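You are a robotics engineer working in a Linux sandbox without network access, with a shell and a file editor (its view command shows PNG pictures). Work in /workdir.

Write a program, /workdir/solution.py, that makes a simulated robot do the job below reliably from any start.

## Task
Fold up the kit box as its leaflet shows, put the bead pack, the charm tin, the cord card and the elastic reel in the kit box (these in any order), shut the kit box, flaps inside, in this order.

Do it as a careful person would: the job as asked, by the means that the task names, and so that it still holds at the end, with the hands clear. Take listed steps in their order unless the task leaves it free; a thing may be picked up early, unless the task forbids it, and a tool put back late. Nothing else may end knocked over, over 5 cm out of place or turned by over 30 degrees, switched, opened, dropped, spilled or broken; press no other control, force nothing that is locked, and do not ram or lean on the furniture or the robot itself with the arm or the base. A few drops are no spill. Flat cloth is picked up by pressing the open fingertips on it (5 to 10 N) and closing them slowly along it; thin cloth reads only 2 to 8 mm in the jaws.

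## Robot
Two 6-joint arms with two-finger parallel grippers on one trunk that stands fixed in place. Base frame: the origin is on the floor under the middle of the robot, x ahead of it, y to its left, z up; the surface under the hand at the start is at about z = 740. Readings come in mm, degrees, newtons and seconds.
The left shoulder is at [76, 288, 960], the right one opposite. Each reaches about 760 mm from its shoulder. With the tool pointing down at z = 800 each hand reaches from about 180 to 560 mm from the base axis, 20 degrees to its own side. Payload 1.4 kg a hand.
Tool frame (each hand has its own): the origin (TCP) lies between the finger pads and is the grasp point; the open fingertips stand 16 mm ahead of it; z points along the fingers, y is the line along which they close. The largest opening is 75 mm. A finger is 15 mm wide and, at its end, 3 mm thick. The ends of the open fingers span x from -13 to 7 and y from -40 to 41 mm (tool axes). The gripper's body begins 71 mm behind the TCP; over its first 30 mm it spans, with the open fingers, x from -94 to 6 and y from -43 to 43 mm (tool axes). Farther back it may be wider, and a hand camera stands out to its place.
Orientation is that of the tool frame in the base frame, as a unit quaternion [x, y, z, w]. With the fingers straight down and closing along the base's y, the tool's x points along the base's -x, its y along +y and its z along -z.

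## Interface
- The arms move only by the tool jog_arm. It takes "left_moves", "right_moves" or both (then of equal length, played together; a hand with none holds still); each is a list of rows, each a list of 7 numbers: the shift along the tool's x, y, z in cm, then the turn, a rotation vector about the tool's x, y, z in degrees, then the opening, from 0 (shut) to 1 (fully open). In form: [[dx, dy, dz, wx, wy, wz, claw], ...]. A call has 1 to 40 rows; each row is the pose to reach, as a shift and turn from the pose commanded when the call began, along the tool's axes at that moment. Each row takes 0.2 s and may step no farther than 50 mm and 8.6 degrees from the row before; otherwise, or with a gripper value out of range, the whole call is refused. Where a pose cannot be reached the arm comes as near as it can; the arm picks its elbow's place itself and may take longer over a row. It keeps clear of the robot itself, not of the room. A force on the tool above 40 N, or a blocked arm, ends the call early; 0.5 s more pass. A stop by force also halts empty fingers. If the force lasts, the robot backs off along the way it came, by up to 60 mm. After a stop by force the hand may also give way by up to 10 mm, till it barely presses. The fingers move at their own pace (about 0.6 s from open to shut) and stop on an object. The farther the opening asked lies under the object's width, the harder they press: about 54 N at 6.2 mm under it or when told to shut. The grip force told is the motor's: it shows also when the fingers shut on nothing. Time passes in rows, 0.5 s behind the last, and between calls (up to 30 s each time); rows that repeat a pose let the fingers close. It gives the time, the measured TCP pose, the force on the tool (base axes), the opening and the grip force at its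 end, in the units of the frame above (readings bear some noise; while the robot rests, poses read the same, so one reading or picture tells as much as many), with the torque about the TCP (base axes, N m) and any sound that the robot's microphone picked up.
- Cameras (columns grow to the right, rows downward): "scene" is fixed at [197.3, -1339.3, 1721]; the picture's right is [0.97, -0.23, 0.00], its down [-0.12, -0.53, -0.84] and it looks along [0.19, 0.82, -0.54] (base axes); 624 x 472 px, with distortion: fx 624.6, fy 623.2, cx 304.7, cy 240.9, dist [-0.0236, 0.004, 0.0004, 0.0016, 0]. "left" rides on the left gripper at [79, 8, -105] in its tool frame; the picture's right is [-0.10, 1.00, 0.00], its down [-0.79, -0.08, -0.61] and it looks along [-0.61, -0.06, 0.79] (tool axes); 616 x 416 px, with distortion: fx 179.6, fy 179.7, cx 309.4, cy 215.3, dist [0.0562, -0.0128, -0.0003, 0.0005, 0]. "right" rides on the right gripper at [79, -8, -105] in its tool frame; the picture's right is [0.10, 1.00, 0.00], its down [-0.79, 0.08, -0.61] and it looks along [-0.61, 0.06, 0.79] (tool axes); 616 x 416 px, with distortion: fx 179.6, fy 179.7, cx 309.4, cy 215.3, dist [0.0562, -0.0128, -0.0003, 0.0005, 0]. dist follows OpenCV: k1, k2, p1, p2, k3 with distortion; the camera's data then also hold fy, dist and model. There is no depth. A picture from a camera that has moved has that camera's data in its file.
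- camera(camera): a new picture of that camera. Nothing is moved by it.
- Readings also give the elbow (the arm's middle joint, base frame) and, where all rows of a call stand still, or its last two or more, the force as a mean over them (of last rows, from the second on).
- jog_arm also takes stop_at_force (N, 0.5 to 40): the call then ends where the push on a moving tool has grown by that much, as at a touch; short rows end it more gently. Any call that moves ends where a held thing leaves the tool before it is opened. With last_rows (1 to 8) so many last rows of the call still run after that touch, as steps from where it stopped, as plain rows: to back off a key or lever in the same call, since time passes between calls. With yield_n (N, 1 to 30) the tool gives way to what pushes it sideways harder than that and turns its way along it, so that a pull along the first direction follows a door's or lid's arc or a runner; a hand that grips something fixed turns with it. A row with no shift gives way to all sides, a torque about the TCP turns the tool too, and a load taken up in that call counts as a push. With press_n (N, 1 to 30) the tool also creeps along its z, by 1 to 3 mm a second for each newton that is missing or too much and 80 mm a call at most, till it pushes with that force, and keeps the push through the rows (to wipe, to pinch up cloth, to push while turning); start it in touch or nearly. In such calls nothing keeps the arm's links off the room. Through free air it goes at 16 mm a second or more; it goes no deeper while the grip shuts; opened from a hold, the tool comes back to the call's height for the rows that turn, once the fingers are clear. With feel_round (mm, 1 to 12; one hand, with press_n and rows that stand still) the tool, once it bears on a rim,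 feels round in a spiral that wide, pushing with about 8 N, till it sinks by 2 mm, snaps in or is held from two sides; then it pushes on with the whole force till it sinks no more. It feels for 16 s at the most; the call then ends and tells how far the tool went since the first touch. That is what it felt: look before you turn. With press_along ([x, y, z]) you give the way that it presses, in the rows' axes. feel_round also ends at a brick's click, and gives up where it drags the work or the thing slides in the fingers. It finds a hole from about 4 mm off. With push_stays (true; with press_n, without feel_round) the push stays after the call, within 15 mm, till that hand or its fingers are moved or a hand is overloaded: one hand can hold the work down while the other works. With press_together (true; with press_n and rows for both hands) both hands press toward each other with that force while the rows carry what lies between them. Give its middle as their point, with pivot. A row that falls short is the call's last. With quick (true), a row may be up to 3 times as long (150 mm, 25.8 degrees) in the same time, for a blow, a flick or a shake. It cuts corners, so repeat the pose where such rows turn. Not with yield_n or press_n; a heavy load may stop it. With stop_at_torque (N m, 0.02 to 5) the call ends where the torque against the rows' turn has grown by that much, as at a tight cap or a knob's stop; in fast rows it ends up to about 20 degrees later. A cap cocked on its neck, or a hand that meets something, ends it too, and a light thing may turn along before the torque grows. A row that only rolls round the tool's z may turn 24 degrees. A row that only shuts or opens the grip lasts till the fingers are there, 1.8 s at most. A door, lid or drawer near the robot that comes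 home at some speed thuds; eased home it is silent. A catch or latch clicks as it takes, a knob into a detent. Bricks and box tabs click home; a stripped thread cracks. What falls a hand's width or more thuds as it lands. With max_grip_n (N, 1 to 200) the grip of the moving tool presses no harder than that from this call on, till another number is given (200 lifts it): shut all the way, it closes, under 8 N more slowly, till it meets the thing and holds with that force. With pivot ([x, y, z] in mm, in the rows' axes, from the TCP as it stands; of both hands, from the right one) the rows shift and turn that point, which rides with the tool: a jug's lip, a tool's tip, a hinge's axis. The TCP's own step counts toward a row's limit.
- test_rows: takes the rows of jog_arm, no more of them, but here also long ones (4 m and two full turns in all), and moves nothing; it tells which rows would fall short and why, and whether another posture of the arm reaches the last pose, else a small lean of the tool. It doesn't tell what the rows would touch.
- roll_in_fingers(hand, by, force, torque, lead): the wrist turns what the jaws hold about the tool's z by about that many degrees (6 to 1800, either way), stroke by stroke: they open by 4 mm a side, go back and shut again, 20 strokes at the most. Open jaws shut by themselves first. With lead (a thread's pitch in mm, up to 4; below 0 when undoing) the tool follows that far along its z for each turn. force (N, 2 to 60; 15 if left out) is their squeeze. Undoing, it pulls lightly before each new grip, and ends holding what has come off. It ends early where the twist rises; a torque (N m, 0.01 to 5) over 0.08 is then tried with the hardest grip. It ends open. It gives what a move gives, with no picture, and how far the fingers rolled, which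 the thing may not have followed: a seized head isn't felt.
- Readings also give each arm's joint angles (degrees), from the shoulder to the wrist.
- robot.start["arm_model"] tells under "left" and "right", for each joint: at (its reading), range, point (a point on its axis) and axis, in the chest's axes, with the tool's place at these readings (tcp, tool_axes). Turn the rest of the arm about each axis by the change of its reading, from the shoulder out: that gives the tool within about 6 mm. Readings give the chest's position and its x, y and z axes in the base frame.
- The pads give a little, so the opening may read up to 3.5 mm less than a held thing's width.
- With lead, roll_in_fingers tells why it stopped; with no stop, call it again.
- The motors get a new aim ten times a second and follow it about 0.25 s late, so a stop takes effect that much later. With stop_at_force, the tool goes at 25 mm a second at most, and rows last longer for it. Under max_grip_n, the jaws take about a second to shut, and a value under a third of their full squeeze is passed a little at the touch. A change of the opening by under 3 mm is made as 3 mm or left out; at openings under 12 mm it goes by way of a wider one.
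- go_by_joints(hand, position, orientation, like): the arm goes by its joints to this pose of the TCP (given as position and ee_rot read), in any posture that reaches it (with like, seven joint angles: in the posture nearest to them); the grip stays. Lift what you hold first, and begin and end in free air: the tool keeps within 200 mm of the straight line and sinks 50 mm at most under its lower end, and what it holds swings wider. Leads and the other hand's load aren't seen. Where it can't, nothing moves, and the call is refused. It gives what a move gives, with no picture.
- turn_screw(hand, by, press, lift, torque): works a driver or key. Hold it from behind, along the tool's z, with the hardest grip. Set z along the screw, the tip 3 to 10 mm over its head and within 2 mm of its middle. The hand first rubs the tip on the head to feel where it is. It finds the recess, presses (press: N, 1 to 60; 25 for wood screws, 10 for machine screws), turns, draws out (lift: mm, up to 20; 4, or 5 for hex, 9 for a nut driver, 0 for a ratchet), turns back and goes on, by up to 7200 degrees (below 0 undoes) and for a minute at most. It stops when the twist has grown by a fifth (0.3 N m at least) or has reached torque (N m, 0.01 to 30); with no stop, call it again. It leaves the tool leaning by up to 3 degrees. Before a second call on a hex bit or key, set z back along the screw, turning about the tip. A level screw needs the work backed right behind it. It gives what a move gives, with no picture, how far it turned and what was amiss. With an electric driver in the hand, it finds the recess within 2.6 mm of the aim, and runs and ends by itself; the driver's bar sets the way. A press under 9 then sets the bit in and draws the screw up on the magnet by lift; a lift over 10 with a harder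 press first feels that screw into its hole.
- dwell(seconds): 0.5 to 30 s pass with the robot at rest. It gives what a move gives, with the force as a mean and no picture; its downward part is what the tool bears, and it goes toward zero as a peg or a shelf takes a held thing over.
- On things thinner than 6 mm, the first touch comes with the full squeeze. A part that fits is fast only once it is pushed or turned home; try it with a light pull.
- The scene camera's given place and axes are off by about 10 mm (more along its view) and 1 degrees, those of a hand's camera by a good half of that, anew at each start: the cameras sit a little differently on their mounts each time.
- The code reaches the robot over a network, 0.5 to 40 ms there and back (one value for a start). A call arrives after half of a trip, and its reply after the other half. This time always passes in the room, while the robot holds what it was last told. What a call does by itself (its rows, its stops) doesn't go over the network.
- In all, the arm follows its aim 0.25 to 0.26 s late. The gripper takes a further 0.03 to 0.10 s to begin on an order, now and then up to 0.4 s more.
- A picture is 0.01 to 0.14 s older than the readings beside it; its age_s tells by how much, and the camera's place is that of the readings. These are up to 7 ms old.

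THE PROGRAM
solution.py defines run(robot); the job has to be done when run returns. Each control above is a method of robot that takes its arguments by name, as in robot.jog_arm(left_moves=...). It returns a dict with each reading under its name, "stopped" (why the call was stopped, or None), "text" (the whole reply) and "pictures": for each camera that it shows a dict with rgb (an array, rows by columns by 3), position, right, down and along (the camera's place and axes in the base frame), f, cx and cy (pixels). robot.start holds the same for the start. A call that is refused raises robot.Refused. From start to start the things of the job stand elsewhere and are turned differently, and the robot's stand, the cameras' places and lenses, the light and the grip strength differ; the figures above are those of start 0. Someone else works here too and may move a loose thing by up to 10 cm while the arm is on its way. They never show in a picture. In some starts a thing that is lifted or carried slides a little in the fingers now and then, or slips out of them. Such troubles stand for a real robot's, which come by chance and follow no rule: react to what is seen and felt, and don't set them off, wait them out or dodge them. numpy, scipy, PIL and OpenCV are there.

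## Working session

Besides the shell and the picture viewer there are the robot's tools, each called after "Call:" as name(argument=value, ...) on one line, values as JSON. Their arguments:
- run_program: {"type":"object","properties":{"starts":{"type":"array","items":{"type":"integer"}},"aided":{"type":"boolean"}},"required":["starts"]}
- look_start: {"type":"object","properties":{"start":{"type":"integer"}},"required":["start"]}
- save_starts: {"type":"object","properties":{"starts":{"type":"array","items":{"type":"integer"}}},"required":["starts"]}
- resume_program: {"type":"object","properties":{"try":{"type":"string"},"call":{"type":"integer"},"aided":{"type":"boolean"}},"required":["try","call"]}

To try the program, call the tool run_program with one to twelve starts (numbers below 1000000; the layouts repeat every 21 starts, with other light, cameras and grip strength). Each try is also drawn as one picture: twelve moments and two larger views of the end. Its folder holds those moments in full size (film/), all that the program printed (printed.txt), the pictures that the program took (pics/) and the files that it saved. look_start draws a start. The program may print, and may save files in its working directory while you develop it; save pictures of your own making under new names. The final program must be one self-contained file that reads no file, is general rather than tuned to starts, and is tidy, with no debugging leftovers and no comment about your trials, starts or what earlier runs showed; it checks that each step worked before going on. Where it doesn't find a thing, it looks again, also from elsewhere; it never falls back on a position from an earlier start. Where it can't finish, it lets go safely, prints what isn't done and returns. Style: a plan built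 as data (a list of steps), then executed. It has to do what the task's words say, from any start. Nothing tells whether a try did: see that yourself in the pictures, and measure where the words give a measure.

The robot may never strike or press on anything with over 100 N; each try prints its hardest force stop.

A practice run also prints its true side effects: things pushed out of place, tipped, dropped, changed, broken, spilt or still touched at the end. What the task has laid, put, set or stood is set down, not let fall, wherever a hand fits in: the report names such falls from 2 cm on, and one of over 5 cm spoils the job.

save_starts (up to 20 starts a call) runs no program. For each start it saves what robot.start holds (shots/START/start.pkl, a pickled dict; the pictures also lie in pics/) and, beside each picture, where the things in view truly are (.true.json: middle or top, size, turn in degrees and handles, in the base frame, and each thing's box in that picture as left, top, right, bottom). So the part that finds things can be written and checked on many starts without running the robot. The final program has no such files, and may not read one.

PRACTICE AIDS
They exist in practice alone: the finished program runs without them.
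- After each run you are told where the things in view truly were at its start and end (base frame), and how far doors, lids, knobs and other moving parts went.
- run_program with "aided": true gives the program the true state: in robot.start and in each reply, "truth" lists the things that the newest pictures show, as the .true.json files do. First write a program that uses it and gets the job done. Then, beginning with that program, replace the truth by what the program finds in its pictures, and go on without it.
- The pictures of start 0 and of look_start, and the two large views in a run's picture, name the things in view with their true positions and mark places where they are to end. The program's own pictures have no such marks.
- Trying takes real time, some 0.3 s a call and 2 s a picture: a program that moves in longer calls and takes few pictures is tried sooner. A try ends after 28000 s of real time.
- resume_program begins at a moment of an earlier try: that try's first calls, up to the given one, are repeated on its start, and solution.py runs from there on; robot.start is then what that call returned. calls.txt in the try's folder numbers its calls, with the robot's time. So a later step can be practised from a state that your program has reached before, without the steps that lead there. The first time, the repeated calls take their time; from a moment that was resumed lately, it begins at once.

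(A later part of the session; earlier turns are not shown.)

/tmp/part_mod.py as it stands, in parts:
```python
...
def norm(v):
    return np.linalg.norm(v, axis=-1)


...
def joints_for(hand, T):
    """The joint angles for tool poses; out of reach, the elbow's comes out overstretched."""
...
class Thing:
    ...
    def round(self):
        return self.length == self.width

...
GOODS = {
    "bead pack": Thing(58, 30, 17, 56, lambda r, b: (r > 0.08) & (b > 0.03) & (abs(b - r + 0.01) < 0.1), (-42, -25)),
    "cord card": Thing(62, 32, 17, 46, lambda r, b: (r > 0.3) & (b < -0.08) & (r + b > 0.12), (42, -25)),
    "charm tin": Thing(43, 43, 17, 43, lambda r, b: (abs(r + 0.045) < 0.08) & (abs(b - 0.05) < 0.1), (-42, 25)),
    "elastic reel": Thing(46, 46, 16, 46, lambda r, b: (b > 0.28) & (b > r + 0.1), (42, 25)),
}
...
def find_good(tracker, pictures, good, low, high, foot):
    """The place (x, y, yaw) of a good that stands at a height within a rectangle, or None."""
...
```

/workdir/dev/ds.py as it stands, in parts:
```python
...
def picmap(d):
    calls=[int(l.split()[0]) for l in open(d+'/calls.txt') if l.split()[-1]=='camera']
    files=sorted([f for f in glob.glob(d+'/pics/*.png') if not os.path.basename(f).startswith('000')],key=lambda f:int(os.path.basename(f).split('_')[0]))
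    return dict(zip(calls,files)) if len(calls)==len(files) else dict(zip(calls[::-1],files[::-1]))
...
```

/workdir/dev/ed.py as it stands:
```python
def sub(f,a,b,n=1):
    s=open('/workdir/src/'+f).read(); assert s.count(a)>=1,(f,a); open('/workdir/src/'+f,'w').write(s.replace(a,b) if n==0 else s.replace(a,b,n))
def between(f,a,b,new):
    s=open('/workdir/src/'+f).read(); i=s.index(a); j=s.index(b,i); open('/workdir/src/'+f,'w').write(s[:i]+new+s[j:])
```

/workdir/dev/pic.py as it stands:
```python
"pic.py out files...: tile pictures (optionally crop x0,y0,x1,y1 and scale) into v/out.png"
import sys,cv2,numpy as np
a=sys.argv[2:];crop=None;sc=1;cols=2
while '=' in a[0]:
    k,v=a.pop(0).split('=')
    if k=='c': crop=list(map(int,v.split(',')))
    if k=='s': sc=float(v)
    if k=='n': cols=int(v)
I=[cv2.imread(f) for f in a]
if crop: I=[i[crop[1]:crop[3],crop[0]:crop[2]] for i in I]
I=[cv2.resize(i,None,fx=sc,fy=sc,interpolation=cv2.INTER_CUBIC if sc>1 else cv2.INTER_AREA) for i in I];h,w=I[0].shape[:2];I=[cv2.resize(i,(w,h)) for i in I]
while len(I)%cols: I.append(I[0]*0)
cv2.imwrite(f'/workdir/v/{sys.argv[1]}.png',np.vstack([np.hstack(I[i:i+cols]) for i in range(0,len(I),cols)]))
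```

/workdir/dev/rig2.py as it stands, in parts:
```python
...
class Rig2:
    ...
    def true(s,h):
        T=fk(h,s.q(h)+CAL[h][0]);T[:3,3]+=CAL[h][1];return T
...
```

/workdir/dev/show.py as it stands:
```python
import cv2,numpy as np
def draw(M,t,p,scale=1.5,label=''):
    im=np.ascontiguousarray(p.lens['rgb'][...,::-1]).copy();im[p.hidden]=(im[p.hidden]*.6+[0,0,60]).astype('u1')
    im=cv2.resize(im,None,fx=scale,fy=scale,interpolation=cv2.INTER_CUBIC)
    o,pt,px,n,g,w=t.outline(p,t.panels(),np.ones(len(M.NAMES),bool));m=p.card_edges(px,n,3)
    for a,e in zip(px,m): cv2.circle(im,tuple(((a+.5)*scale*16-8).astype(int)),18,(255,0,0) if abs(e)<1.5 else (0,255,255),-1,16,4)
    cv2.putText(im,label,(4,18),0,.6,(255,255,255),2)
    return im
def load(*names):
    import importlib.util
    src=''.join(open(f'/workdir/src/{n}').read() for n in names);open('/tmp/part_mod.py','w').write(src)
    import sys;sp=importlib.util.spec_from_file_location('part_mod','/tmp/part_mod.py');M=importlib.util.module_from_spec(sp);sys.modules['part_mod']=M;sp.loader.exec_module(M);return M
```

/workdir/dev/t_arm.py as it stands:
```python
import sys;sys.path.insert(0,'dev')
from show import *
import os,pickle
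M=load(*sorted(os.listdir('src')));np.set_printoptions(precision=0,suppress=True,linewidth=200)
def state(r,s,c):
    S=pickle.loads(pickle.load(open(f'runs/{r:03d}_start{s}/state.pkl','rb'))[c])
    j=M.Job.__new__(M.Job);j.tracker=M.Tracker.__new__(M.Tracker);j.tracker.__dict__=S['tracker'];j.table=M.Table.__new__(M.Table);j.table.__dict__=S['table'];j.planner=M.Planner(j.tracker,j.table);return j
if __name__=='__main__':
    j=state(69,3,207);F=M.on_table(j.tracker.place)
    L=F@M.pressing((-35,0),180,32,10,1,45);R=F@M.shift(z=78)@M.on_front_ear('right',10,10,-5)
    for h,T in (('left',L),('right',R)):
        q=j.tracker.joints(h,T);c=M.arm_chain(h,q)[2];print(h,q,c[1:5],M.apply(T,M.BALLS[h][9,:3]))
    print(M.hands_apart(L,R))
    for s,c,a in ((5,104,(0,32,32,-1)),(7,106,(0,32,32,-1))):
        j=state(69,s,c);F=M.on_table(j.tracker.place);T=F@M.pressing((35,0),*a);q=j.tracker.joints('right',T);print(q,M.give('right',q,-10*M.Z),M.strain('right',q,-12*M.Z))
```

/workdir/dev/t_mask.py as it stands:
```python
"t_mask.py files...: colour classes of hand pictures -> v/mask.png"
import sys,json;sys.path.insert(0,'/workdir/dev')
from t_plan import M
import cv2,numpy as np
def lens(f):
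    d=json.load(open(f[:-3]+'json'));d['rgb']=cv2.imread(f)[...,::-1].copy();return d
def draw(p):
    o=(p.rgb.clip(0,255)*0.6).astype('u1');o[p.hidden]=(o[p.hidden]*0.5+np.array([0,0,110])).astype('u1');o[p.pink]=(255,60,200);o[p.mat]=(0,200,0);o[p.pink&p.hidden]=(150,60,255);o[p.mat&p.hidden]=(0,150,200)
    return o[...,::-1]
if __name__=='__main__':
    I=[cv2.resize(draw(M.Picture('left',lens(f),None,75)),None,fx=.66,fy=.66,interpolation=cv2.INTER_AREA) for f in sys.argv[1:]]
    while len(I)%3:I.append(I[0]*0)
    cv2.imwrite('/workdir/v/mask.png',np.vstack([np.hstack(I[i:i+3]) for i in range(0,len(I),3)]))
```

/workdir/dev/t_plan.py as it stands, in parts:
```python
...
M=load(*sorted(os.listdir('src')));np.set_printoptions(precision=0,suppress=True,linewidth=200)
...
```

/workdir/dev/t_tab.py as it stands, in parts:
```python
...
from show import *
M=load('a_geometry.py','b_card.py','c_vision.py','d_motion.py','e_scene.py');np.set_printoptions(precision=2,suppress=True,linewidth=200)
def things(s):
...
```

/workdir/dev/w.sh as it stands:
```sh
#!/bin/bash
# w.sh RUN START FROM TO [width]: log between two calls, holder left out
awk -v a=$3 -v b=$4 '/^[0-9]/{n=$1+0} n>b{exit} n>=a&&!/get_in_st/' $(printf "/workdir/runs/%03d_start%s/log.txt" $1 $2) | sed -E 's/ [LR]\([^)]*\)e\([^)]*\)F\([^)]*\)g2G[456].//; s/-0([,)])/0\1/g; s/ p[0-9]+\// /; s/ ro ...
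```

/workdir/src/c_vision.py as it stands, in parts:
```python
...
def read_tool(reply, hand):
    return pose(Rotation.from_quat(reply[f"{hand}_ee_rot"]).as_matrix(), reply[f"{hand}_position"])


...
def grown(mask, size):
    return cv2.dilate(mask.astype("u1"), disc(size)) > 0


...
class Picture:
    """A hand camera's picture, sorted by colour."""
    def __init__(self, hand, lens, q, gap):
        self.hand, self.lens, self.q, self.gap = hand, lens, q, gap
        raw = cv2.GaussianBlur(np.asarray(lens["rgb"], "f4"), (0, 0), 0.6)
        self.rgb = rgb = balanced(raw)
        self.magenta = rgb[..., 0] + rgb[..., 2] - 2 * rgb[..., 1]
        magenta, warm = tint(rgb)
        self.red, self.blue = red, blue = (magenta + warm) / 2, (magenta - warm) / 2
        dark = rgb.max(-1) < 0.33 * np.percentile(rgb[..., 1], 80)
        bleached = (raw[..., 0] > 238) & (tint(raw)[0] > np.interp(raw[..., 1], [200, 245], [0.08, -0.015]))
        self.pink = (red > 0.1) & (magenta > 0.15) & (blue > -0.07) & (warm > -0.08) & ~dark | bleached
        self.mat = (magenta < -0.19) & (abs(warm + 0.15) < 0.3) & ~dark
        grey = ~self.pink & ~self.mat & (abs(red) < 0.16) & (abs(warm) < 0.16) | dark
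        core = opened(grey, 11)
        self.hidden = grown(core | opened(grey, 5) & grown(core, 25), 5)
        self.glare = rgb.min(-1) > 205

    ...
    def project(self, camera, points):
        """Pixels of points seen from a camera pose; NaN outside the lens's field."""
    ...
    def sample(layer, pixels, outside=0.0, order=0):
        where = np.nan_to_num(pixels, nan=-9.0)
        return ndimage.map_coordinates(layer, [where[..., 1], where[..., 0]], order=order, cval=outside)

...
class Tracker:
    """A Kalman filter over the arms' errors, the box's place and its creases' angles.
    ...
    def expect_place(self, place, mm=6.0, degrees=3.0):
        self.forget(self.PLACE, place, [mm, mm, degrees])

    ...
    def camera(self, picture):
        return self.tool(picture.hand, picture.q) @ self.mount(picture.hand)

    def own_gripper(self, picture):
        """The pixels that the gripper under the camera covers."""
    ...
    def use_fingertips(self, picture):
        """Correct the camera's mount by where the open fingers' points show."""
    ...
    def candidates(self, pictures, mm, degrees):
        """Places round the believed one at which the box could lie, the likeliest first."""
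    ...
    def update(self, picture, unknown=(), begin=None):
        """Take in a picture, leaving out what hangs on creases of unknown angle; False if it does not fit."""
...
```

View /workdir/v/mask.png

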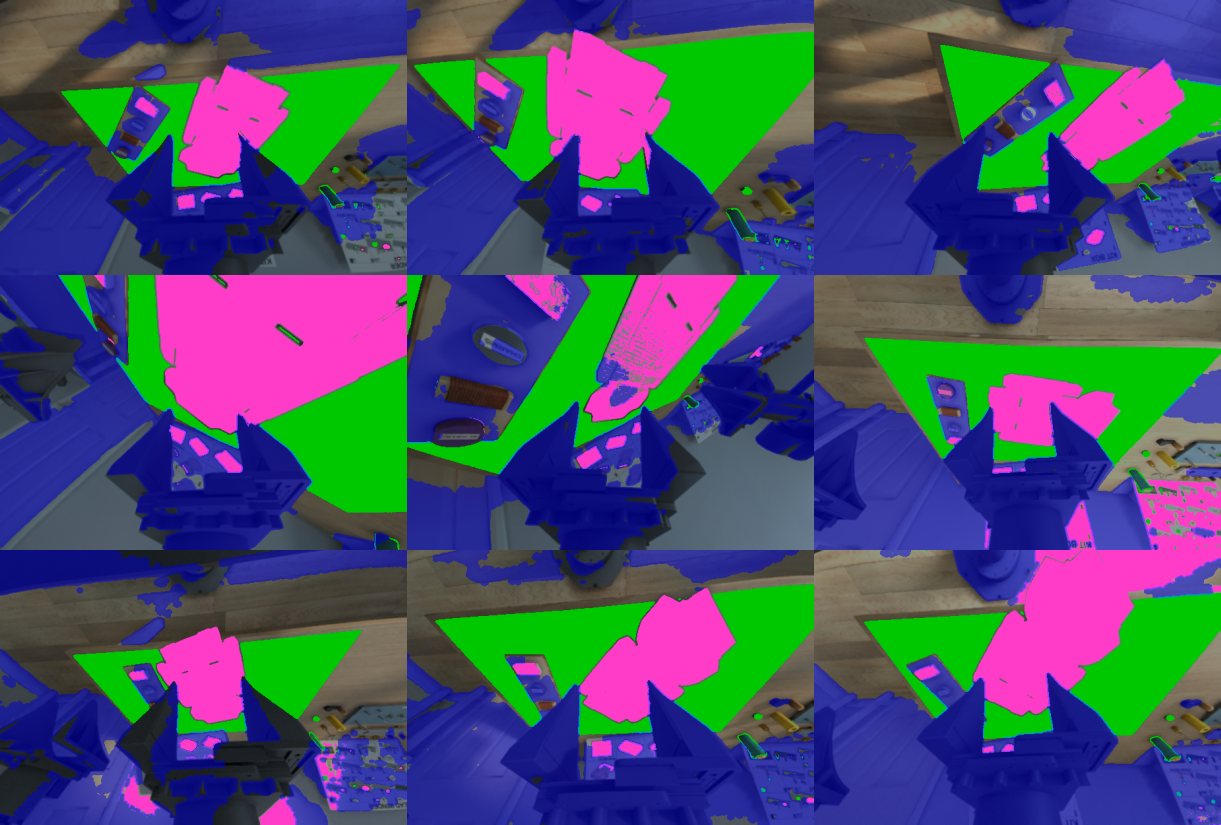

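```bash
cd /workdir && python3 - <<'E'
import sys;sys.path.insert(0,'dev')
from ed import *
sub('c_vision.py','grey = ~self.pink & ~self.mat & (abs(red) < 0.16) & (abs(warm) < 0.16) | dark','grey = ~self.pink & ~self.mat & (warm < 0.16) | dark')
E
cat > dev/t_goods.py <<'E'
"find the goods in the start pictures of all saved starts"
import sys,json,glob,pickle;sys.path.insert(0,'/workdir/dev')
from t_plan import M
import cv2,numpy as np
def one(d):
    s=int(d[6:]);S=pickle.load(open(d+'/start.pkl','rb'));t=M.Tracker(S);T={}
    for c in('scene','left','right'):
        j=json.load(open(f'{d}/pics/000_{c}.true.json'));j=j['things'] if isinstance(j,dict) else j
        T.update({x['name']:x for x in j})
    b=T['kit box'];t.expect_place((*b['centre'][:2],b['yaw']),2,1);P=[]
    for h in M.HANDS:
        p=M.Picture(h,S['pictures'][h],M.joints_for(h,M.read_tool(S,h)),75);t.use_fingertips(p)
        if t.update(p,(),next(t.candidates([p],48,16))): P.append(p)
    out=[]
    for n,g in M.GOODS.items():
        c=np.array(T[n]['centre']);Q=[p for p in P if np.isfinite(x:=p.project(t.camera(p),c)).all() and not p.sample(M.grown(t.own_gripper(p),25),x[None],1)[0]]
        if Q:
            q=M.find_good(t,Q,g,c[:2]-100,c[:2]+100,6);out.append((s,n,np.inf if q is None else M.norm(q[:2]-c[:2])))
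    return out
if __name__=='__main__':
    from multiprocessing import Pool
    with Pool(2) as P: R=sum(P.map(one,sorted(glob.glob('shots/*'))),[])
    for n in M.GOODS: A=[r for r in R if r[1]==n];print(n,len(A),[(r[0],round(float(r[2]),0)) for r in A if r[2]>25])
E
python3 dev/t_goods.py; python3 dev/t_look.py 73
```

```text
bead pack 93 [(226, 44.0), (247, 69.0)]
cord card 95 [(214, inf), (216, inf), (237, inf), (238, inf), (243, 65.0), (256, 52.0), (260, 27.0), (261, inf), (268, inf), (279, inf), (4, 61.0), (8, 25.0)]
charm tin 97 [(12, 56.0), (226, 81.0), (268, 77.0), (279, 64.0)]
elastic reel 79 []
sides 192 ok 0.812 met 90.1 share 0.773
ears 200 ok 0.965 met 99.4 share 0.836
front 90 ok 0.922 met 107.9 share 0.810
lid 282 ok 0.823 met 119.6 share 0.698
pack 45 ok 0.778 met 76.9 share 0.666
shut 66 ok 0.833 met 103.3 share 0.707
```

```bash
cd /workdir && cat > /tmp/g.py <<'E'
import sys,json,glob,pickle;sys.path.insert(0,'/workdir/dev')
from t_plan import M
import cv2,numpy as np
I=[]
for s,n in [(214,'cord card'),(216,'cord card'),(237,'cord card'),(238,'cord card'),(261,'cord card'),(268,'cord card'),(256,'cord card'),(12,'charm tin'),(226,'charm tin'),(279,'charm tin')]:
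  S=pickle.load(open(f'shots/{s}/start.pkl','rb'))
  for h in M.HANDS:
    j=json.load(open(f'shots/{s}/pics/000_{h}.true.json'));j=j['things'] if isinstance(j,dict) else j;x=[x for x in j if x['name']==n]
    o=np.zeros((100,100,3),'u1');m=o.copy()
    if x:
        b=[v for k,v in x[0].items() if 'box' in k or 'pixel' in k][0];c=(np.array(b[:2])+b[2:])/2
        p=M.Picture(h,S['pictures'][h],None,75);o=cv2.getRectSubPix(p.rgb.clip(0,255).astype('u1'),(100,100),tuple(map(float,c)))[...,::-1]
        m=cv2.getRectSubPix(np.dstack([M.GOODS[n].colour(p.red,p.blue)*255]*3).astype('u1'),(100,100),tuple(map(float,c)))
    I+=[cv2.resize(a,(150,150)) for a in(o,m)]
cv2.imwrite('v/a.png',np.vstack([np.hstack(I[i:i+8]) for i in range(0,len(I),8)]))
E
python3 /tmp/g.py
```

```text
Traceback (most recent call last):
  File "/tmp/g.py", line 11, in <module>
    b=[v for k,v in x[0].items() if 'box' in k or 'pixel' in k][0];c=(np.array(b[:2])+b[2:])/2
      ~~~~~~~~~~~~~~~~~~~~~~~~~~~~~~~~~~~~~~~~~~~~~~~~~~~~~~~~~^^^
IndexError: list index out of range
```

View /workdir/v/a.png

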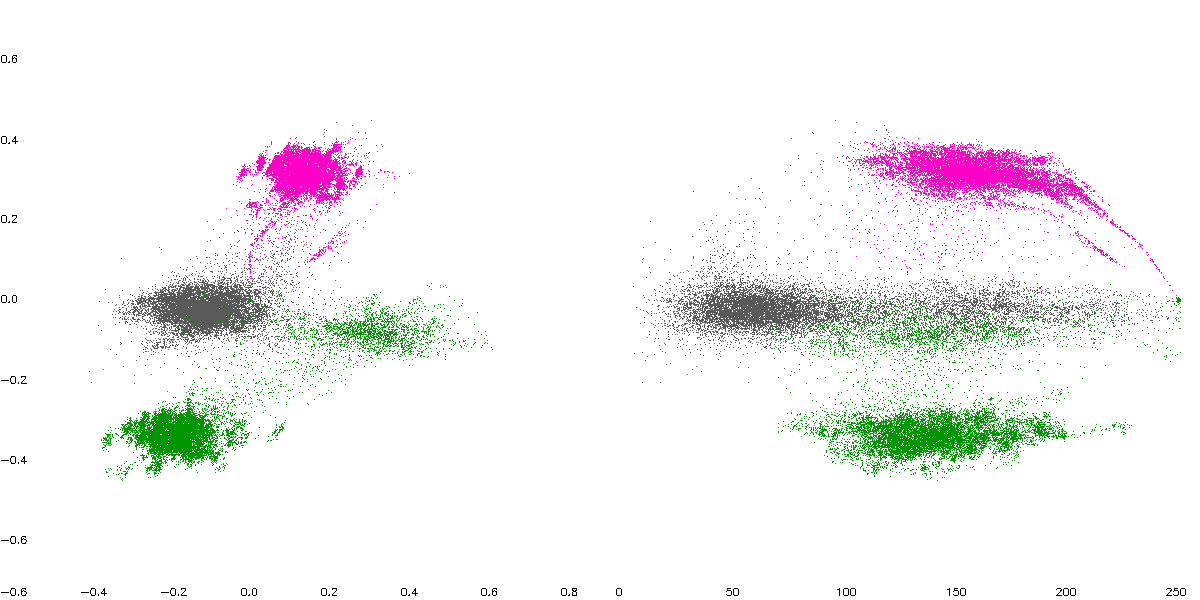

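```bash
cd /workdir && python3 -c "
import json;j=json.load(open('shots/214/pics/000_left.true.json'));j=j['things'] if isinstance(j,dict) else j;print([x for x in j if x['name']=='cord card'])"
```

```text
[{'name': 'cord card', 'centre': [527.0, -145.0, 754.0], 'size': [62.0, 32.0, 17.0], 'yaw': -94.0, 'tilt': 0, 'foot_top_z': [746.0, 763.0], 'box': [194, 221, 223, 233]}]
```

```bash
cd /workdir && sed -i "s/x=\[x for x in j if x\['name'\]==n\]/x=[x for x in j if x['name']==n and 'box' in x]/" /tmp/g.py && python3 /tmp/g.py && echo ok
```

```text
ok
```

View /workdir/v/a.png

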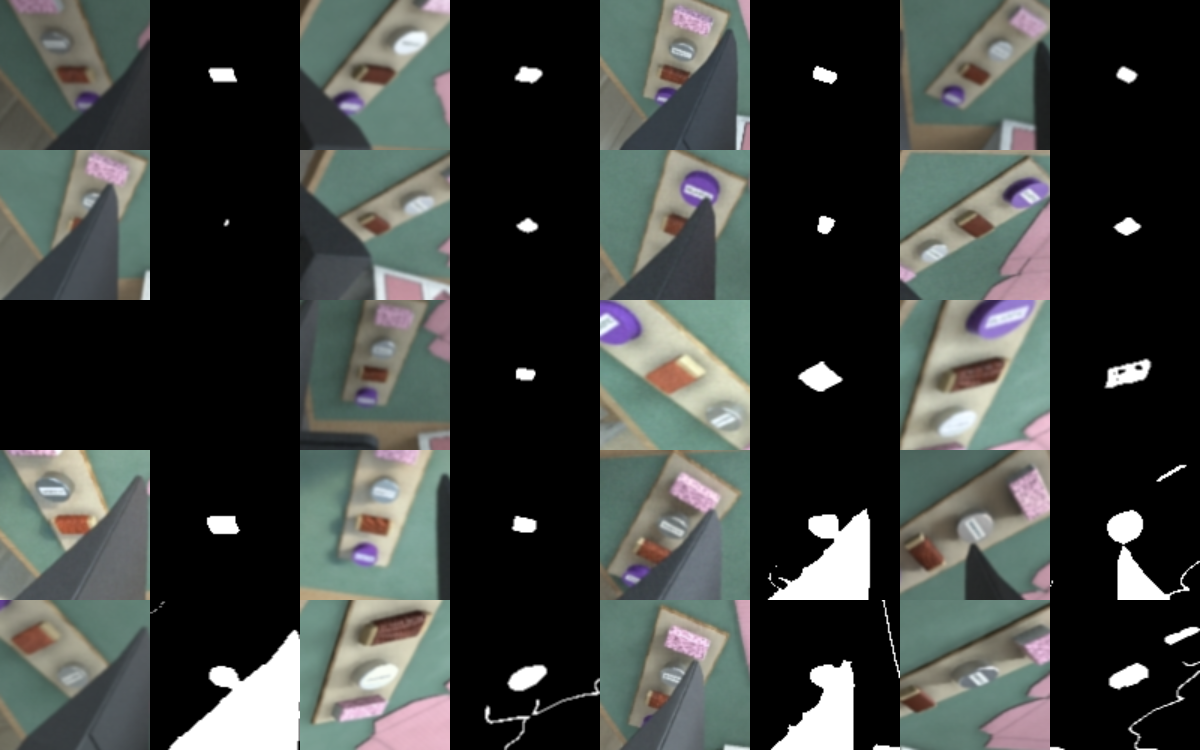

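```bash
cd /workdir; for s in 106 108 110 111 118 121 122 124; do echo "#$s"; grep -A200 "^== 10 " runs/073_start$s/log.txt | grep -B200 -m1 "^== 11" | grep -E "team@|scanned|FAILED" | cut -c1-170; grep -B2000 "^== 10 " runs/073_start$s/log.txt | grep -oE "(lbe|rbe)=-?[0-9]+( |$)" | awk -F= '{a[$1]=$2} END{for(k in a) printf "%s=%s ",k,a[k]; print ""}'; done; bash dev/w.sh 73 122 425 462 190
```

```text
#106
   team@391 [('l', [0, 1]), ('r', [[0, 0], 270, 32, 15, -1])] margin 5
   scanned bw=32(38) lid=8(0)
rbe=90 lbe=83  
#108
   team@392 [('l', [0, 1]), ('r', [[0, 15], 235, 32, 15, -1])] margin 6
   FAILED stopped in row 8 (right hand): the arm was blocked; the commanded pose is now the measured one
   scanned bw=40(32) lid=4(16)
   team@422 [('l', [0, 1]), ('r', [[0, 15], 235, 32, 15, -1])] margin 5
   FAILED stopped in row 8 (right hand): the arm was blocked; the commanded pose is now the measured one
   scanned bw=36(34) lid=12(15)
   team@450 [('l', [0, 1]), ('r', [[0, 0], 270, 32, 15, -1])] margin 4
   scanned bw=32(34) lid=16(14)
rbe=88  lbe=76 
#110
   team@422 [('l', [12, 1]), ('r', [[0, 0], 270, 32, 15, -1])] margin 6
   scanned bw=4(-0) lid=32(38)
rbe=89  lbe=68  
#111
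   team@424 [('l', [0, 1]), ('r', [[0, 0], 270, 32, 15, -1])] margin 7
   FAILED stopped in row 8 (right hand): the arm was blocked; the commanded pose is now the measured one
   scanned bw=16(8) lid=32(40)
   team@451 [('l', [12, 1]), ('r', [[0, 0], 235, 32, 32, -1])] margin 4
   FAILED the flap is not between the fingers
   scanned bw=12(8) lid=32(37)
   team@479 [('l', [0, 1]), ('r', [[0, 0], 270, 20, 32, -1])] margin 7
   scanned bw=16(11) lid=32(36)
rbe=88  lbe=69  
#118
   team@390 [('l', [0, 1]), ('r', [[0, 0], 270, 32, 15, -1])] margin 6
   scanned bw=36(38) lid=4(0)
rbe=90  lbe=91 
#121
   team@578 [('l', [0, 1]), ('r', [[0, 0], 270, 32, 15, -1])] margin 3
   scanned bw=36(39) lid=4(0)
rbe=89  lbe=81  
#122
   team@415 [('l', [12, 1]), ('r', [[0, 0], 235, 32, 32, -1])] margin 6
   scanned bw=4(0) lid=32(41)
rbe=90 lbe=64  
#124
   team@420 [('l', [0, 1]), ('r', [[0, 0], 270, 32, 15, -1])] margin 5
   scanned bw=36(35) lid=8(9)
rbe=90 lbe=78  
425 p1899 L(-3,233,14)e(-3,-1,-2)g34 R(-3,-2,3)e(-3,-2,2)F(0,0,-10)
426 grip L(-4,232,12)e(-4,-2,-3)g2G55 R(-3,-2,3)e(-3,-2,2)F(0,0,-10)
427 follow R(-3,-2,4)e(-3,-2,2)F(0,0,-10) bw=9 lid=9 flap=54
428 follow R(-3,-1,3)e(-3,-1,2)F(0,0,-10) lid=27 flap=50
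429 follow R(-2,-1,3)e(-2,-1,2)F(0,0,-10) bw=11 lid=46 flap=43 box(1,3,0;0;t0)
430 follow R(-1,1,6)e(-1,1,5)F(0,0,-10) lbe=66 lid=61 flap=38 box(2,5,3;0;t3)
431 follow R(1,2,12)e(1,2,10)F(0,1,-10) lid=72 flap=32 box(2,5,8;0;t8)
432 follow R(2,3,15)e(2,3,14)F(0,1,-10) lbe=68 lid=81 flap=28 box(2,4,12;0;t11)
433 wait R(3,3,15)e(3,3,14)F(0,1,-10) lbe=70 bw=13 box(3,4,12;0;t11)
434 p1903 L(-1,175,119)e(-1,-5,-5)g2G55 R(0,0,3)e(0,0,1)F(0,0,-10) bw=7 lid=51 flap=42 box(1,6,-1;1;t0)
435 p1904 L(-1,176,119)e(-1,-4,-5)g40 R(0,0,3)e(0,0,1)F(0,0,-10) bw=0 lid=42 flap=46 box(1,6,-1;1;t0)
436 p1905 L(2,170,173)e(2,0,-1)g40 R(0,0,3)e(0,0,1)F(0,0,-10) box(1,6,-1;1;t0)
437 review/rise L(2,169,193)e(0,0,0)g40 R(1,-1,188)e(1,-1,-5)
   look@439 ok n2 fit77,121 place(367,157,-5) off(-1,0,0;0.1)
   scanned bw=4(0) lid=32(41)
== 11 put the bead pack in the box @439 691s real 2316s
   team@439 [('r', [270, 30])] margin 9
440 take/travel L(-33,233,201)e(1,-1,2)g40 R(252,-265,103)e(0,-3,-2)g75
441 take R(252,-266,90)e(-1,-4,-4)g75
   spot bead pack 595,-125,81 true 603,-121,81
443 take/go_down R(250,-267,51)e(-2,-4,-1)g75
   spot bead pack 594,-124,81 true 603,-121,81
445 take/go_down R(250,-266,29)e(-1,-4,0)g75
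446 take R(246,-267,3)e(-4,-5,3)F(0,0,-2)g75
   spot bead pack 599,-124,81 true 603,-122,81
447 take R(256,-265,5)e(1,-3,0)g75
448 take R(256,-264,5)e(1,-2,0)g58G16
449 p2024 R(254,-266,60)e(-1,-5,-6)g58G15
450 travel L(-10,133,203)e(2,-1,4)g40 R(-44,-26,61)e(-2,-3,-5)g58G16
   look@451 ok n1 fit58,84 place(365,157,-5) off(2,0,0;0.3)
452 p2029 R(-42,-25,53)e(0,-1,-3)g58G16
453 set_down R(-44,-26,10)e(-2,-2,-3)g58G15
454 set_down R(-46,-28,4)e(-4,-4,-1)F(0,0,-2)g58G15
455 set_down R(-47,-29,2)e(-1,-1,-1)g67 MOVED  pack(-282,252)
456 set_down/rise R(-48,-33,99)e(-1,-3,-1)g67
== 12 put the cord card in the box @456 716s real 2380s
   team@456 [('r', [270, 30])] margin 9
457 take/rise R(-47,-32,102)e(1,1,2)g67
458 take/travel L(-27,216,205)e(0,-2,6)g40 R(113,-252,103)e(1,-1,-1)g75
459 take R(111,-254,92)e(-1,-2,-2)g75
   spot cord card 452,-103,82 true 457,-102,81
461 take/go_down R(109,-254,51)e(-1,-2,0)g75
   spot cord card 453,-102,81 true 457,-102,81
```

```bash
cd /workdir && for s in 122 110 111 108 124 106 121; do echo "#$s"; awk '/^== /{st=$2} /^[0-9]/ && match($0,/ lbe=-?[0-9]+/){printf "%s:%s:%s:%s ", st,$1,$2,substr($0,RSTART+5,RLENGTH-5)} END{print ""}' runs/073_start$s/log.txt | cut -c1-700; done
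```

```text
#122
2:157:p1728:41 2:158:p1728:107 2:159:p1728:151 2:160:p1728:157 2:161:p1729:82 7:296:pinch/grip:79 9:364:pinch/grip:40 9:365:make_read/carry:64 10:430:p1901/follow:66 10:432:p1901/follow:68 10:433:p1902/wait:70 15:577:let_go/rise:104 15:593:p2067/follow:170 15:594:p2068:172 15:616:review/rise:149 15:620:let_go/rise:104 15:708:let_go/rise:105 15:709:let_go/get_in_st:104 
#110
0:54:p1684/stroke:-7 0:55:stroke/wait:-18 0:56:p1684/stroke:-14 0:57:p1684/stroke:-5 2:133:p1728:43 2:134:p1728:98 2:135:p1728:156 2:136:p1728:169 2:137:p1729:98 2:138:review/rise:88 6:236:carry/pinch:86 6:237:pinch/grip:84 6:240:make_read/carry:82 8:328:carry/pinch:80 8:329:pinch/grip:43 8:332:make_read/carry:68 10:417:pinch/grip:35 10:420:make_read/carry:59 10:442:p1902/wait:64 15:560:let_go/rise:104 15:575:p2067/follow:164 15:576:p2067/follow:169 15:589:p2080/steer:171 15:598:review/rise:158 15:602:let_go/rise:104 
#111
0:53:p1684/stroke:-9 0:54:stroke/wait:-12 0:55:p1684/stroke:-5 0:56:p1684/stroke:-1 2:126:p1728:38 2:127:p1728:110 2:128:p1728:156 2:129:p1728:171 2:130:p1729:99 2:131:review/rise:89 7:287:pinch/grip:69 10:453:approach/travel:78 10:492:p1901/follow:83 
#108
0:53:p1684/stroke:-6 0:54:stroke/wait:-9 0:55:p1684/stroke:-1 2:129:p1728:36 2:130:p1728:105 2:131:p1728:154 2:132:p1728:170 2:133:p1729:98 2:134:review/rise:88 6:228:carry/pinch:84 6:229:pinch/grip:76 10:405:p1901/follow:78 10:406:p1901/follow:83 10:407:p1901/follow:86 10:408:p1901/follow:88 15:570:p2067/follow:89 
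#124
0:61:p1684/stroke:-3 0:62:stroke/wait:-5 0:63:p1684/stroke:-1 2:140:p1728:40 2:141:p1728:107 2:142:p1728:156 2:143:p1728:170 2:144:p1729:91 2:145:review/rise:88 6:198:carry/pinch:84 6:199:pinch/grip:78 10:441:p1905:88 15:573:p2066:90 15:590:p2084:92 15:593:p2085/steer:90 
#106
0:67:p1684/stroke:-5 0:68:stroke/wait:-9 0:69:p1684/stroke:-1 2:136:p1728:44 2:137:p1728:109 2:138:p1728:156 2:139:p1728:168 2:140:p1729:93 2:141:review/rise:88 6:206:carry/pinch:86 6:207:pinch/grip:83 10:411:p1905:88 15:496:p2067/follow:90 
#121
0:73:p1684/stroke:-8 0:74:stroke/wait:-12 0:75:p1684/stroke:-4 0:76:p1684/stroke:-1 2:174:p1728:44 2:175:p1728:98 2:176:p1728:154 2:177:p1728:168 2:178:p1729:95 2:179:review/rise:87 6:260:carry/pinch:85 6:261:pinch/grip:83 6:264:make_read/carry:81 10:598:p1905:87 
```

```bash
cd /workdir && bash dev/w.sh 73 122 290 300 200; bash dev/w.sh 73 122 359 368 200; bash dev/w.sh 73 110 324 334 200;  bash dev/w.sh 73 111 283 290 200; cat src/f_planner.py
```

```text
290 review/rise L(-42,-55,104)e(0,1,2) R(100,33,103)e(2,2,0)g24
   look@292 ok n2 fit167,192 place(406,234,-148) off(0,-2,0;0.5)
== 7 fold up the flap @292 436s real 1465s
   slide 406,234,-148 -> 541,99,10 of 556,84,17 [('left', 270, 10, -15)]
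293 approach/travel L(-95,11,102)e(2,1,0)g48 R(469,547,196)e(0,-3,-2)g24
   look@294 ok n1 fit125,148 place(402,234,-148) off(-3,2,0;0.3)
295 carry/pinch L(-97,11,19)e(0,1,0)g48
296 pinch/grip L(-96,11,19)e(0,1,0)g2G55 lbe=79 box(3,1,0;-0;t0)
297 make_read/carry L(35,106,23)e(-4,-36,2)g2G55 LS=90 box(-38,160,1;150;t1)
298 make_read/carry L(38,142,23)e(-1,0,2)g2G55 box(-43,182,1;157;t1)
299 make_read/carry L(-94,9,22)e(2,-1,3)g2G55 box(-3,4,0;-1;t0)
300 make_read/carry L(-95,8,21)e(2,-2,2)g24 box(-3,4,0;-1;t0)
360 approach/rise L(-94,180,105)e(1,-1,2)g75
361 approach/travel L(-97,12,101)e(0,2,-1)g48 R(-283,-463,197)e(-5,3,-1)g24
   look@362 ok n1 fit122,171 place(543,104,10) off(-1,3,0;-0.0)
363 carry/pinch L(-96,11,17)e(0,1,-2)g48
364 pinch/grip L(-94,9,18)e(3,-1,-1)g2G55 lbe=40 box(5,0,2;1;t1)
365 make_read/carry L(-52,358,22)e(-3,0,1)g2G55 lbe=64 box(-105,274,0;-120;t0)
366 make_read/carry L(-95,8,22)e(2,-2,3)g2G55 box(4,3,0;0;t0)
367 make_read/carry L(-96,8,22)e(1,-2,3)g24 box(4,3,0;0;t0)
368 make_read/rise L(-96,9,102)e(0,1,-1)g24 box(4,3,0;0;t0)
   look@369 ok n1 fit123,144 place(390,359,-110) off(1,4,0;-0.5)
   team@369 [('l', ['right wing', 0, 14, -1])] margin 11
325 approach/rise L(31,226,102)e(-2,-1,-1)g75
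326 approach/travel L(-96,10,104)e(1,0,1)g48 R(-298,-688,199)e(-1,-1,3)
   look@327 ok n1 fit113,157 place(376,278,18) off(-4,4,0;-0.3)
328 carry/pinch L(-99,10,18)e(-2,0,-1)g48 lbe=80
329 pinch/grip L(-97,9,19)e(0,-1,0)g2G53 lbe=43 box(3,-1,0;-1;t1)
330 make_read/carry L(-28,99,19)e(-1,0,-2)g2G53 box(40,21,0;-46;t0)
331 make_read/carry L(-97,11,19)e(0,1,0)g2G52 box(6,3,0;-1;t0)
332 make_read/carry L(-97,11,18)e(0,1,-1)g24 lbe=68 box(6,3,0;-1;t0)
333 make_read/rise L(-97,12,102)e(0,1,-1)g24 box(6,3,0;-1;t0)
   look@334 ok n1 fit113,136 place(403,312,-27) off(4,1,0;-0.6)
   team@334 [('l', ['left wing', 0, 14, 1])] margin 11
283 approach/rise R(98,32,102)e(0,0,0)g24
284 approach/travel L(-96,10,103)e(1,0,1)g48 R(417,655,197)e(2,0,0)g24
   look@285 ok n1 fit130,155 place(376,297,-153) off(-5,2,0;0.1)
286 carry/pinch L(-96,10,21)e(1,0,2)g48
287 pinch/grip L(-95,9,22)e(1,-1,3)g2G58 lbe=69 box(5,0,0;0;t0)
288 make_read/carry L(10,35,20)e(-4,-87,-1)g2G58 box(-58,102,0;146;t0)
289 make_read/carry L(14,122,20)e(1,0,-1)g2G58 box(-74,152,0;165;t0)
290 make_read/carry L(-97,9,20)e(-1,-1,1)g2G58 box(-5,4,0;-0;t0)
# ---------------------------------------------------------------- choosing how and where to work

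ENOUGH, AMPLE = 4.0, 11.0       # margins, in degrees of a joint or mm of room
BULK = np.array([84, 50, 56, 56, 70, 62, 24], "f4")     # the robot keeps so much room round the points of `links`
TRUNK = 185.0                   # the robot's body ends behind this x


@dataclass(eq=False)
class Part:
    """One way for a hand to do its part of a step: a function that gives its poses, and the telling ones."""
    hand: str
    stroke: object
    poses: np.ndarray
    cost: float = 0.0
    gap: float = 0.0
    push: object = None     # the force that it has to exert


def parts(hand, stroke, keys, *options, gap=0.0, push=None):
    """A part for each choice of the stroke's leading arguments; values that are listed later cost more."""
    found = []
    for choice in itertools.product(*map(enumerate, options)):
        ranks, values = zip(*choice)
        bound = partial(stroke, *values)
        found.append(Part(hand, bound, np.array([bound(*key) for key in keys]), 0.4 * sum(ranks), gap, push))
    return found


def card_points(angles, without=()):
    """Points on the card in the box frame, but for some panels."""
    owners, points = np.r_[RIM_OWNER, FACE_OWNER], np.vstack([RIM_POINT, FACE_POINT])
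    keep = ~np.isin(owners, [NAMES.index(name) for name in without])
    return carried(np.array(list(fold(angles).values())), owners[keep], points[keep])


def clear_of(points, options, room=3.0):
    """Those parts in which the hand stays off the table and off those points that stand up from it."""
    def gap_to(part, T):
        local, balls = apply(inverse(T), points[points[:, 2] > 8]), BALLS[part.hand][:-3]
        x, y, back = local[:, 0], abs(local[:, 1]), APEX[2] - local[:, 2]
        fingers = np.max([x - 7, 0.73 * (-x - 0.93 * back), y - part.gap / 2 - 3 - 0.23 * back, -back, back - 87], 0)
        body = norm(local[:, None] - balls[:, :3]) - balls[:, 3]
        return np.r_[fingers, body.ravel(), apply(T, balls[:, :3])[:, 2] - balls[:, 3]].min()

    return [part for part in options if min(gap_to(part, T) for T in part.poses) > room]


def pairs(firsts, seconds, room=12.0):
    """Those pairs of parts in which the two hands stay apart."""
    def apart(a, b):
        left, right = (a, b) if a.hand == "left" else (b, a)
        return min(hands_apart(*poses) for poses in zip(*np.broadcast_arrays(left.poses, right.poses)))

    return [(a, b) for a in firsts for b in seconds if apart(a, b) > room]


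class Planner:
    """Rates teams of parts at places of the box, and finds the way to a better place."""
    STEP = np.array([15.0, 15.0, 7.5])

    def __init__(self, tracker, table):
        self.tracker, self.table = tracker, table

    def margin(self, part, frames, but=None):
        """How far a part stays from the arm's limits and from knocking into things, at each frame."""
        T = frames[:, None] @ part.poses
        q = self.tracker.joints(part.hand, T)
        margin = joint_slack(q).min(1)
        near = margin > -5
        balls = np.vstack([BALLS[part.hand], [[*(APEX + side * part.gap / 2 * Y), 5] for side in (-1, 1)]])
        centres = balls[:, :3] @ T[near, :, :3, :3].swapaxes(-1, -2) + T[near, :, None, :3, 3]
        room = np.minimum(self.table.room(centres, but), centres[..., 0] - TRUNK) - balls[:, 3]
        support = np.where(centres[..., 2] < TABLE + 4, self.table.from_edge(centres) - 10, AMPLE)
        margin[near] = np.minimum(margin[near], np.minimum(room, support).min((1, 2)))
        if part.push is not None:
            load = strain(part.hand, q[near], (frames[near, :3, :3] @ part.push)[:, None]).max(1)
            margin[near] = np.minimum(margin[near], 30 * (1.25 - load))
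        return np.minimum(margin, AMPLE) - part.cost

    def links(self, part, frames):
        """The elbow, points along the forearm, the wrist, the gripper and its camera, at each frame and pose.

        They are taken where the arm is and where it is told to be in order to push.
        """
        q = self.tracker.joints(part.hand, frames[:, None] @ part.poses)
        lead = 0 if part.push is None else give(part.hand, q, (frames[:, :3, :3] @ part.push)[:, None])[0]
        R, origin, centres, _ = arm_chain(part.hand, np.stack([q, q + lead], 1))
        forearm = np.linspace((1, 0), (0, 1), 4) @ centres[..., 2:4, :]
        hand = origin[..., None, :] + np.array([(-44, 0, -100), (80, 0, -116)]) @ R.swapaxes(-1, -2)
        return np.concatenate([forearm, centres[..., 4:5, :], hand], -2).astype("f4")

    def rate(self, teams, places):
        """The margin of each team at each place."""
        frames = on_table(np.reshape(places, (-1, 3)))
        margins = {part: self.margin(part, frames) for part in {part for team in teams for part in team}}
        links = {part: self.links(part, frames) for part in margins if len(teams[0]) > 1}
        rated = np.array([np.min([margins[part] for part in team], 0) for team in teams], "f4")
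        for team, row in zip(teams, rated):
            row -= 0.05 * sum(part.cost for part in team)
            if links:
                a, b = (links[part][row > -3] for part in team)
                apart = norm(a[..., None, :] - b[..., None, :, :]) - BULK[:, None] - BULK
                apart[..., -2:, -2:] = np.inf
                row[row > -3] = np.minimum(row[row > -3], apart.min((1, 2, 3, 4), initial=np.inf) / 3)
        return rated

    def choose(self, teams):
        """The best team where the box is now, and its margin."""
        margins = self.rate(teams, self.tracker.place)[:, 0]
        return teams[margins.argmax()], margins.max()

    def freedom(self, places):
        """How far the box stays from things, and its floor from tipping over the table's edge."""
        frames = on_table(places)
        outline = card_points(self.tracker.angles)[:len(RIM_POINT):5]
        world = np.vstack([outline, grid((-96, 96), (-64, 64), [0])]) @ frames[:, :3, :3].swapaxes(1, 2)
        world += frames[:, None, :3, 3]
        return np.minimum(self.table.room(world).min(1) * 0.8, self.table.from_edge(world[:, -4:]).min(1) + 15)

    def route(self, grips, coming):
        """Places along which to slide the box, by any of these grips, to where the coming steps' teams can work."""
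        here = self.tracker.place
        first, last = (np.round((np.array(end) - here) / self.STEP) for end in ((320, -90, -150), (620, 430, 75)))
        ranges = [np.arange(min(a, 0), max(b, 0) + 1) for a, b in zip(first, last)]
        cells = grid(*ranges)
        places, start = here + cells * self.STEP, np.flatnonzero(~cells.any(1))[0]
        freedom = self.freedom(places)
        nodes = np.flatnonzero(freedom > min(freedom[start], 6) - 3)
        nodes = nodes[(self.rate(grips, places[nodes]).max(0) > 1) | (nodes == start)]
        places, freedom, start = places[nodes], freedom[nodes], np.searchsorted(nodes, start)
        a, b = cKDTree(cells[nodes]).query_pairs(1.8, output_type="ndarray").T
        toll = 1 + np.square(np.maximum(24 - freedom, 0) / 4)
        lengths = norm((places[a] - places[b]) * (1, 1, 3)) * (toll[a] + toll[b]) / 2
        costs, before = sparse.csgraph.dijkstra(sparse.coo_matrix((lengths, (a, b)), (len(nodes),) * 2),
                                                False, start, True)
        goals = np.flatnonzero(np.isfinite(costs) & (freedom > min(10, freedom[np.isfinite(costs)].max() - 1)))
        margin = self.rate(next(coming), places[goals]).max(0)
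        keep = margin >= min(ENOUGH + 3, margin.max() - 1)
        goals, margin = goals[keep], margin[keep]
        for teams in coming:
            joint = np.minimum(margin, self.rate(teams, places[goals]).max(0))
            if joint.max() < ENOUGH + 2:
                break
            goals, margin = goals[joint >= ENOUGH + 2], joint[joint >= ENOUGH + 2]
        path = [goals[np.argmax(50 * margin + 4 * np.minimum(freedom[goals], 30) - costs[goals])]]
        while path[-1] != start:
            path.append(before[path[-1]])
        path = places[path[::-1]]
        path[1:-1] = (path[:-2] + 2 * path[1:-1] + path[2:]) / 4
        return path

    def leg(self, grips, path):
        """The grip that gets farthest along a path, and that much of the path."""
        margins = np.minimum.accumulate(self.rate(grips, path), 1)
        count = max((margins > min(0.5, margins[:, 1].max() - 0.5)).sum(1).max(), 2)
        return grips[margins[:, count - 1].argmax()], path[:count]
```

```bash
cd /workdir && bash dev/w.sh 73 108 402 416 210; bash dev/w.sh 73 111 434 445 210; python3 - <<'E'
import sys;sys.path.insert(0,'dev')
from ds import *
P=picmap('runs/073_start108');Q=picmap('runs/073_start110')
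os.system(f"python3 dev/pic.py a {P[409]} {P[410]} {P[411]} {Q[439]}")
print(P[409],Q[439])
E
```

```text
402 grip L(-4,233,14)e(-4,-1,-2)g2G54 R(0,14,10)e(0,-1,8)F(0,0,-10)
403 follow R(0,14,10)e(0,-1,8)F(0,0,-10) bw=9 lid=7 flap=54
404 follow R(1,15,10)e(1,0,8)F(0,0,-10) bw=19 lid=14 box(2,2,-1;-0;t0)
405 follow R(2,16,10)e(2,1,8)F(0,0,-10) lbe=78 bw=23 lid=29 flap=50 box(3,4,-1;-1;t0)
406 follow R(2,18,9)e(2,3,8)F(0,1,-10) lbe=83 bw=36 lid=35 flap=42 box(3,5,-1;-1;t0)
407 follow R(3,17,9)e(3,2,8)F(0,0,-10) lbe=86 bw=54 lid=30 box(3,5,-1;-1;t0)
408 follow R(2,17,9)e(2,2,7)F(0,0,-10) lbe=88 bw=69 lid=23 flap=40 box(4,5,-1;-1;t0) !! the right forearm leant on something, up to 4 N
   pics@411 26,34,0,84,83,124,36 57,57,0,80,16,106,88
412 wait R(3,17,9)e(3,2,7)F(0,0,-10) box(4,5,-1;-1;t0) !! the right forearm leant on something, up to 4 N
413 p1903 L(2,183,125)e(2,3,1)g2G54 R(6,23,13)e(6,8,12)F(0,0,-10) bw=32 lid=16 flap=54 box(4,7,0;-0;t0) !! stopped in row 8 (right hand): the arm was blocked; the commanded pose is now the measured one
   FAILED stopped in row 8 (right hand): the arm was blocked; the commanded pose is now the measured one
416 let_go L(1,183,125)e(0,0,0)g19 R(2,20,6)e(0,0,0) box(4,7,-1;-0;t0)
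434 grip L(0,232,16)e(0,-1,1)g2G58 R(-1,-1,7)e(-1,-1,5)F(0,0,-10)
435 follow R(-1,-1,7)e(-1,-1,5)F(0,0,-10) bw=8 lid=8 flap=54
436 follow R(-1,0,7)e(-1,0,5)F(0,0,-10) bw=12 lid=20
437 follow R(0,1,7)e(0,1,5)F(0,1,-10) lid=40 flap=45
438 follow R(0,3,8)e(0,3,6)F(0,0,-10) bw=15 lid=56 flap=38 box(1,3,1;-1;t2)
439 follow R(1,4,12)e(1,4,11)F(0,0,-10) lid=68 flap=33 box(2,4,6;-1;t5)
440 follow R(1,5,16)e(1,5,14)F(0,1,-10) bw=18 lid=75 flap=30 box(2,5,9;-1;t9)
441 wait R(0,5,15)e(0,5,13)F(0,1,-10) bw=23 lid=71 box(1,5,8;-1;t8)
442 p1903 L(-1,180,124)e(-1,-1,-1)g2G58 R(2,11,14)e(2,11,13)F(0,0,-10) bw=9 lid=43 flap=47 box(0,7,1;-0;t1) !! stopped in row 8 (right hand): the arm was blocked; the commanded pose is now the measured one
   FAILED stopped in row 8 (right hand): the arm was blocked; the commanded pose is now the measured one
445 let_go L(-1,179,124)e(0,0,0)g20 R(0,6,6)e(0,0,0) lid=41 box(0,7,-1;-0;t0)
runs/073_start108/pics/453_scene.png runs/073_start110/pics/485_scene.png
```

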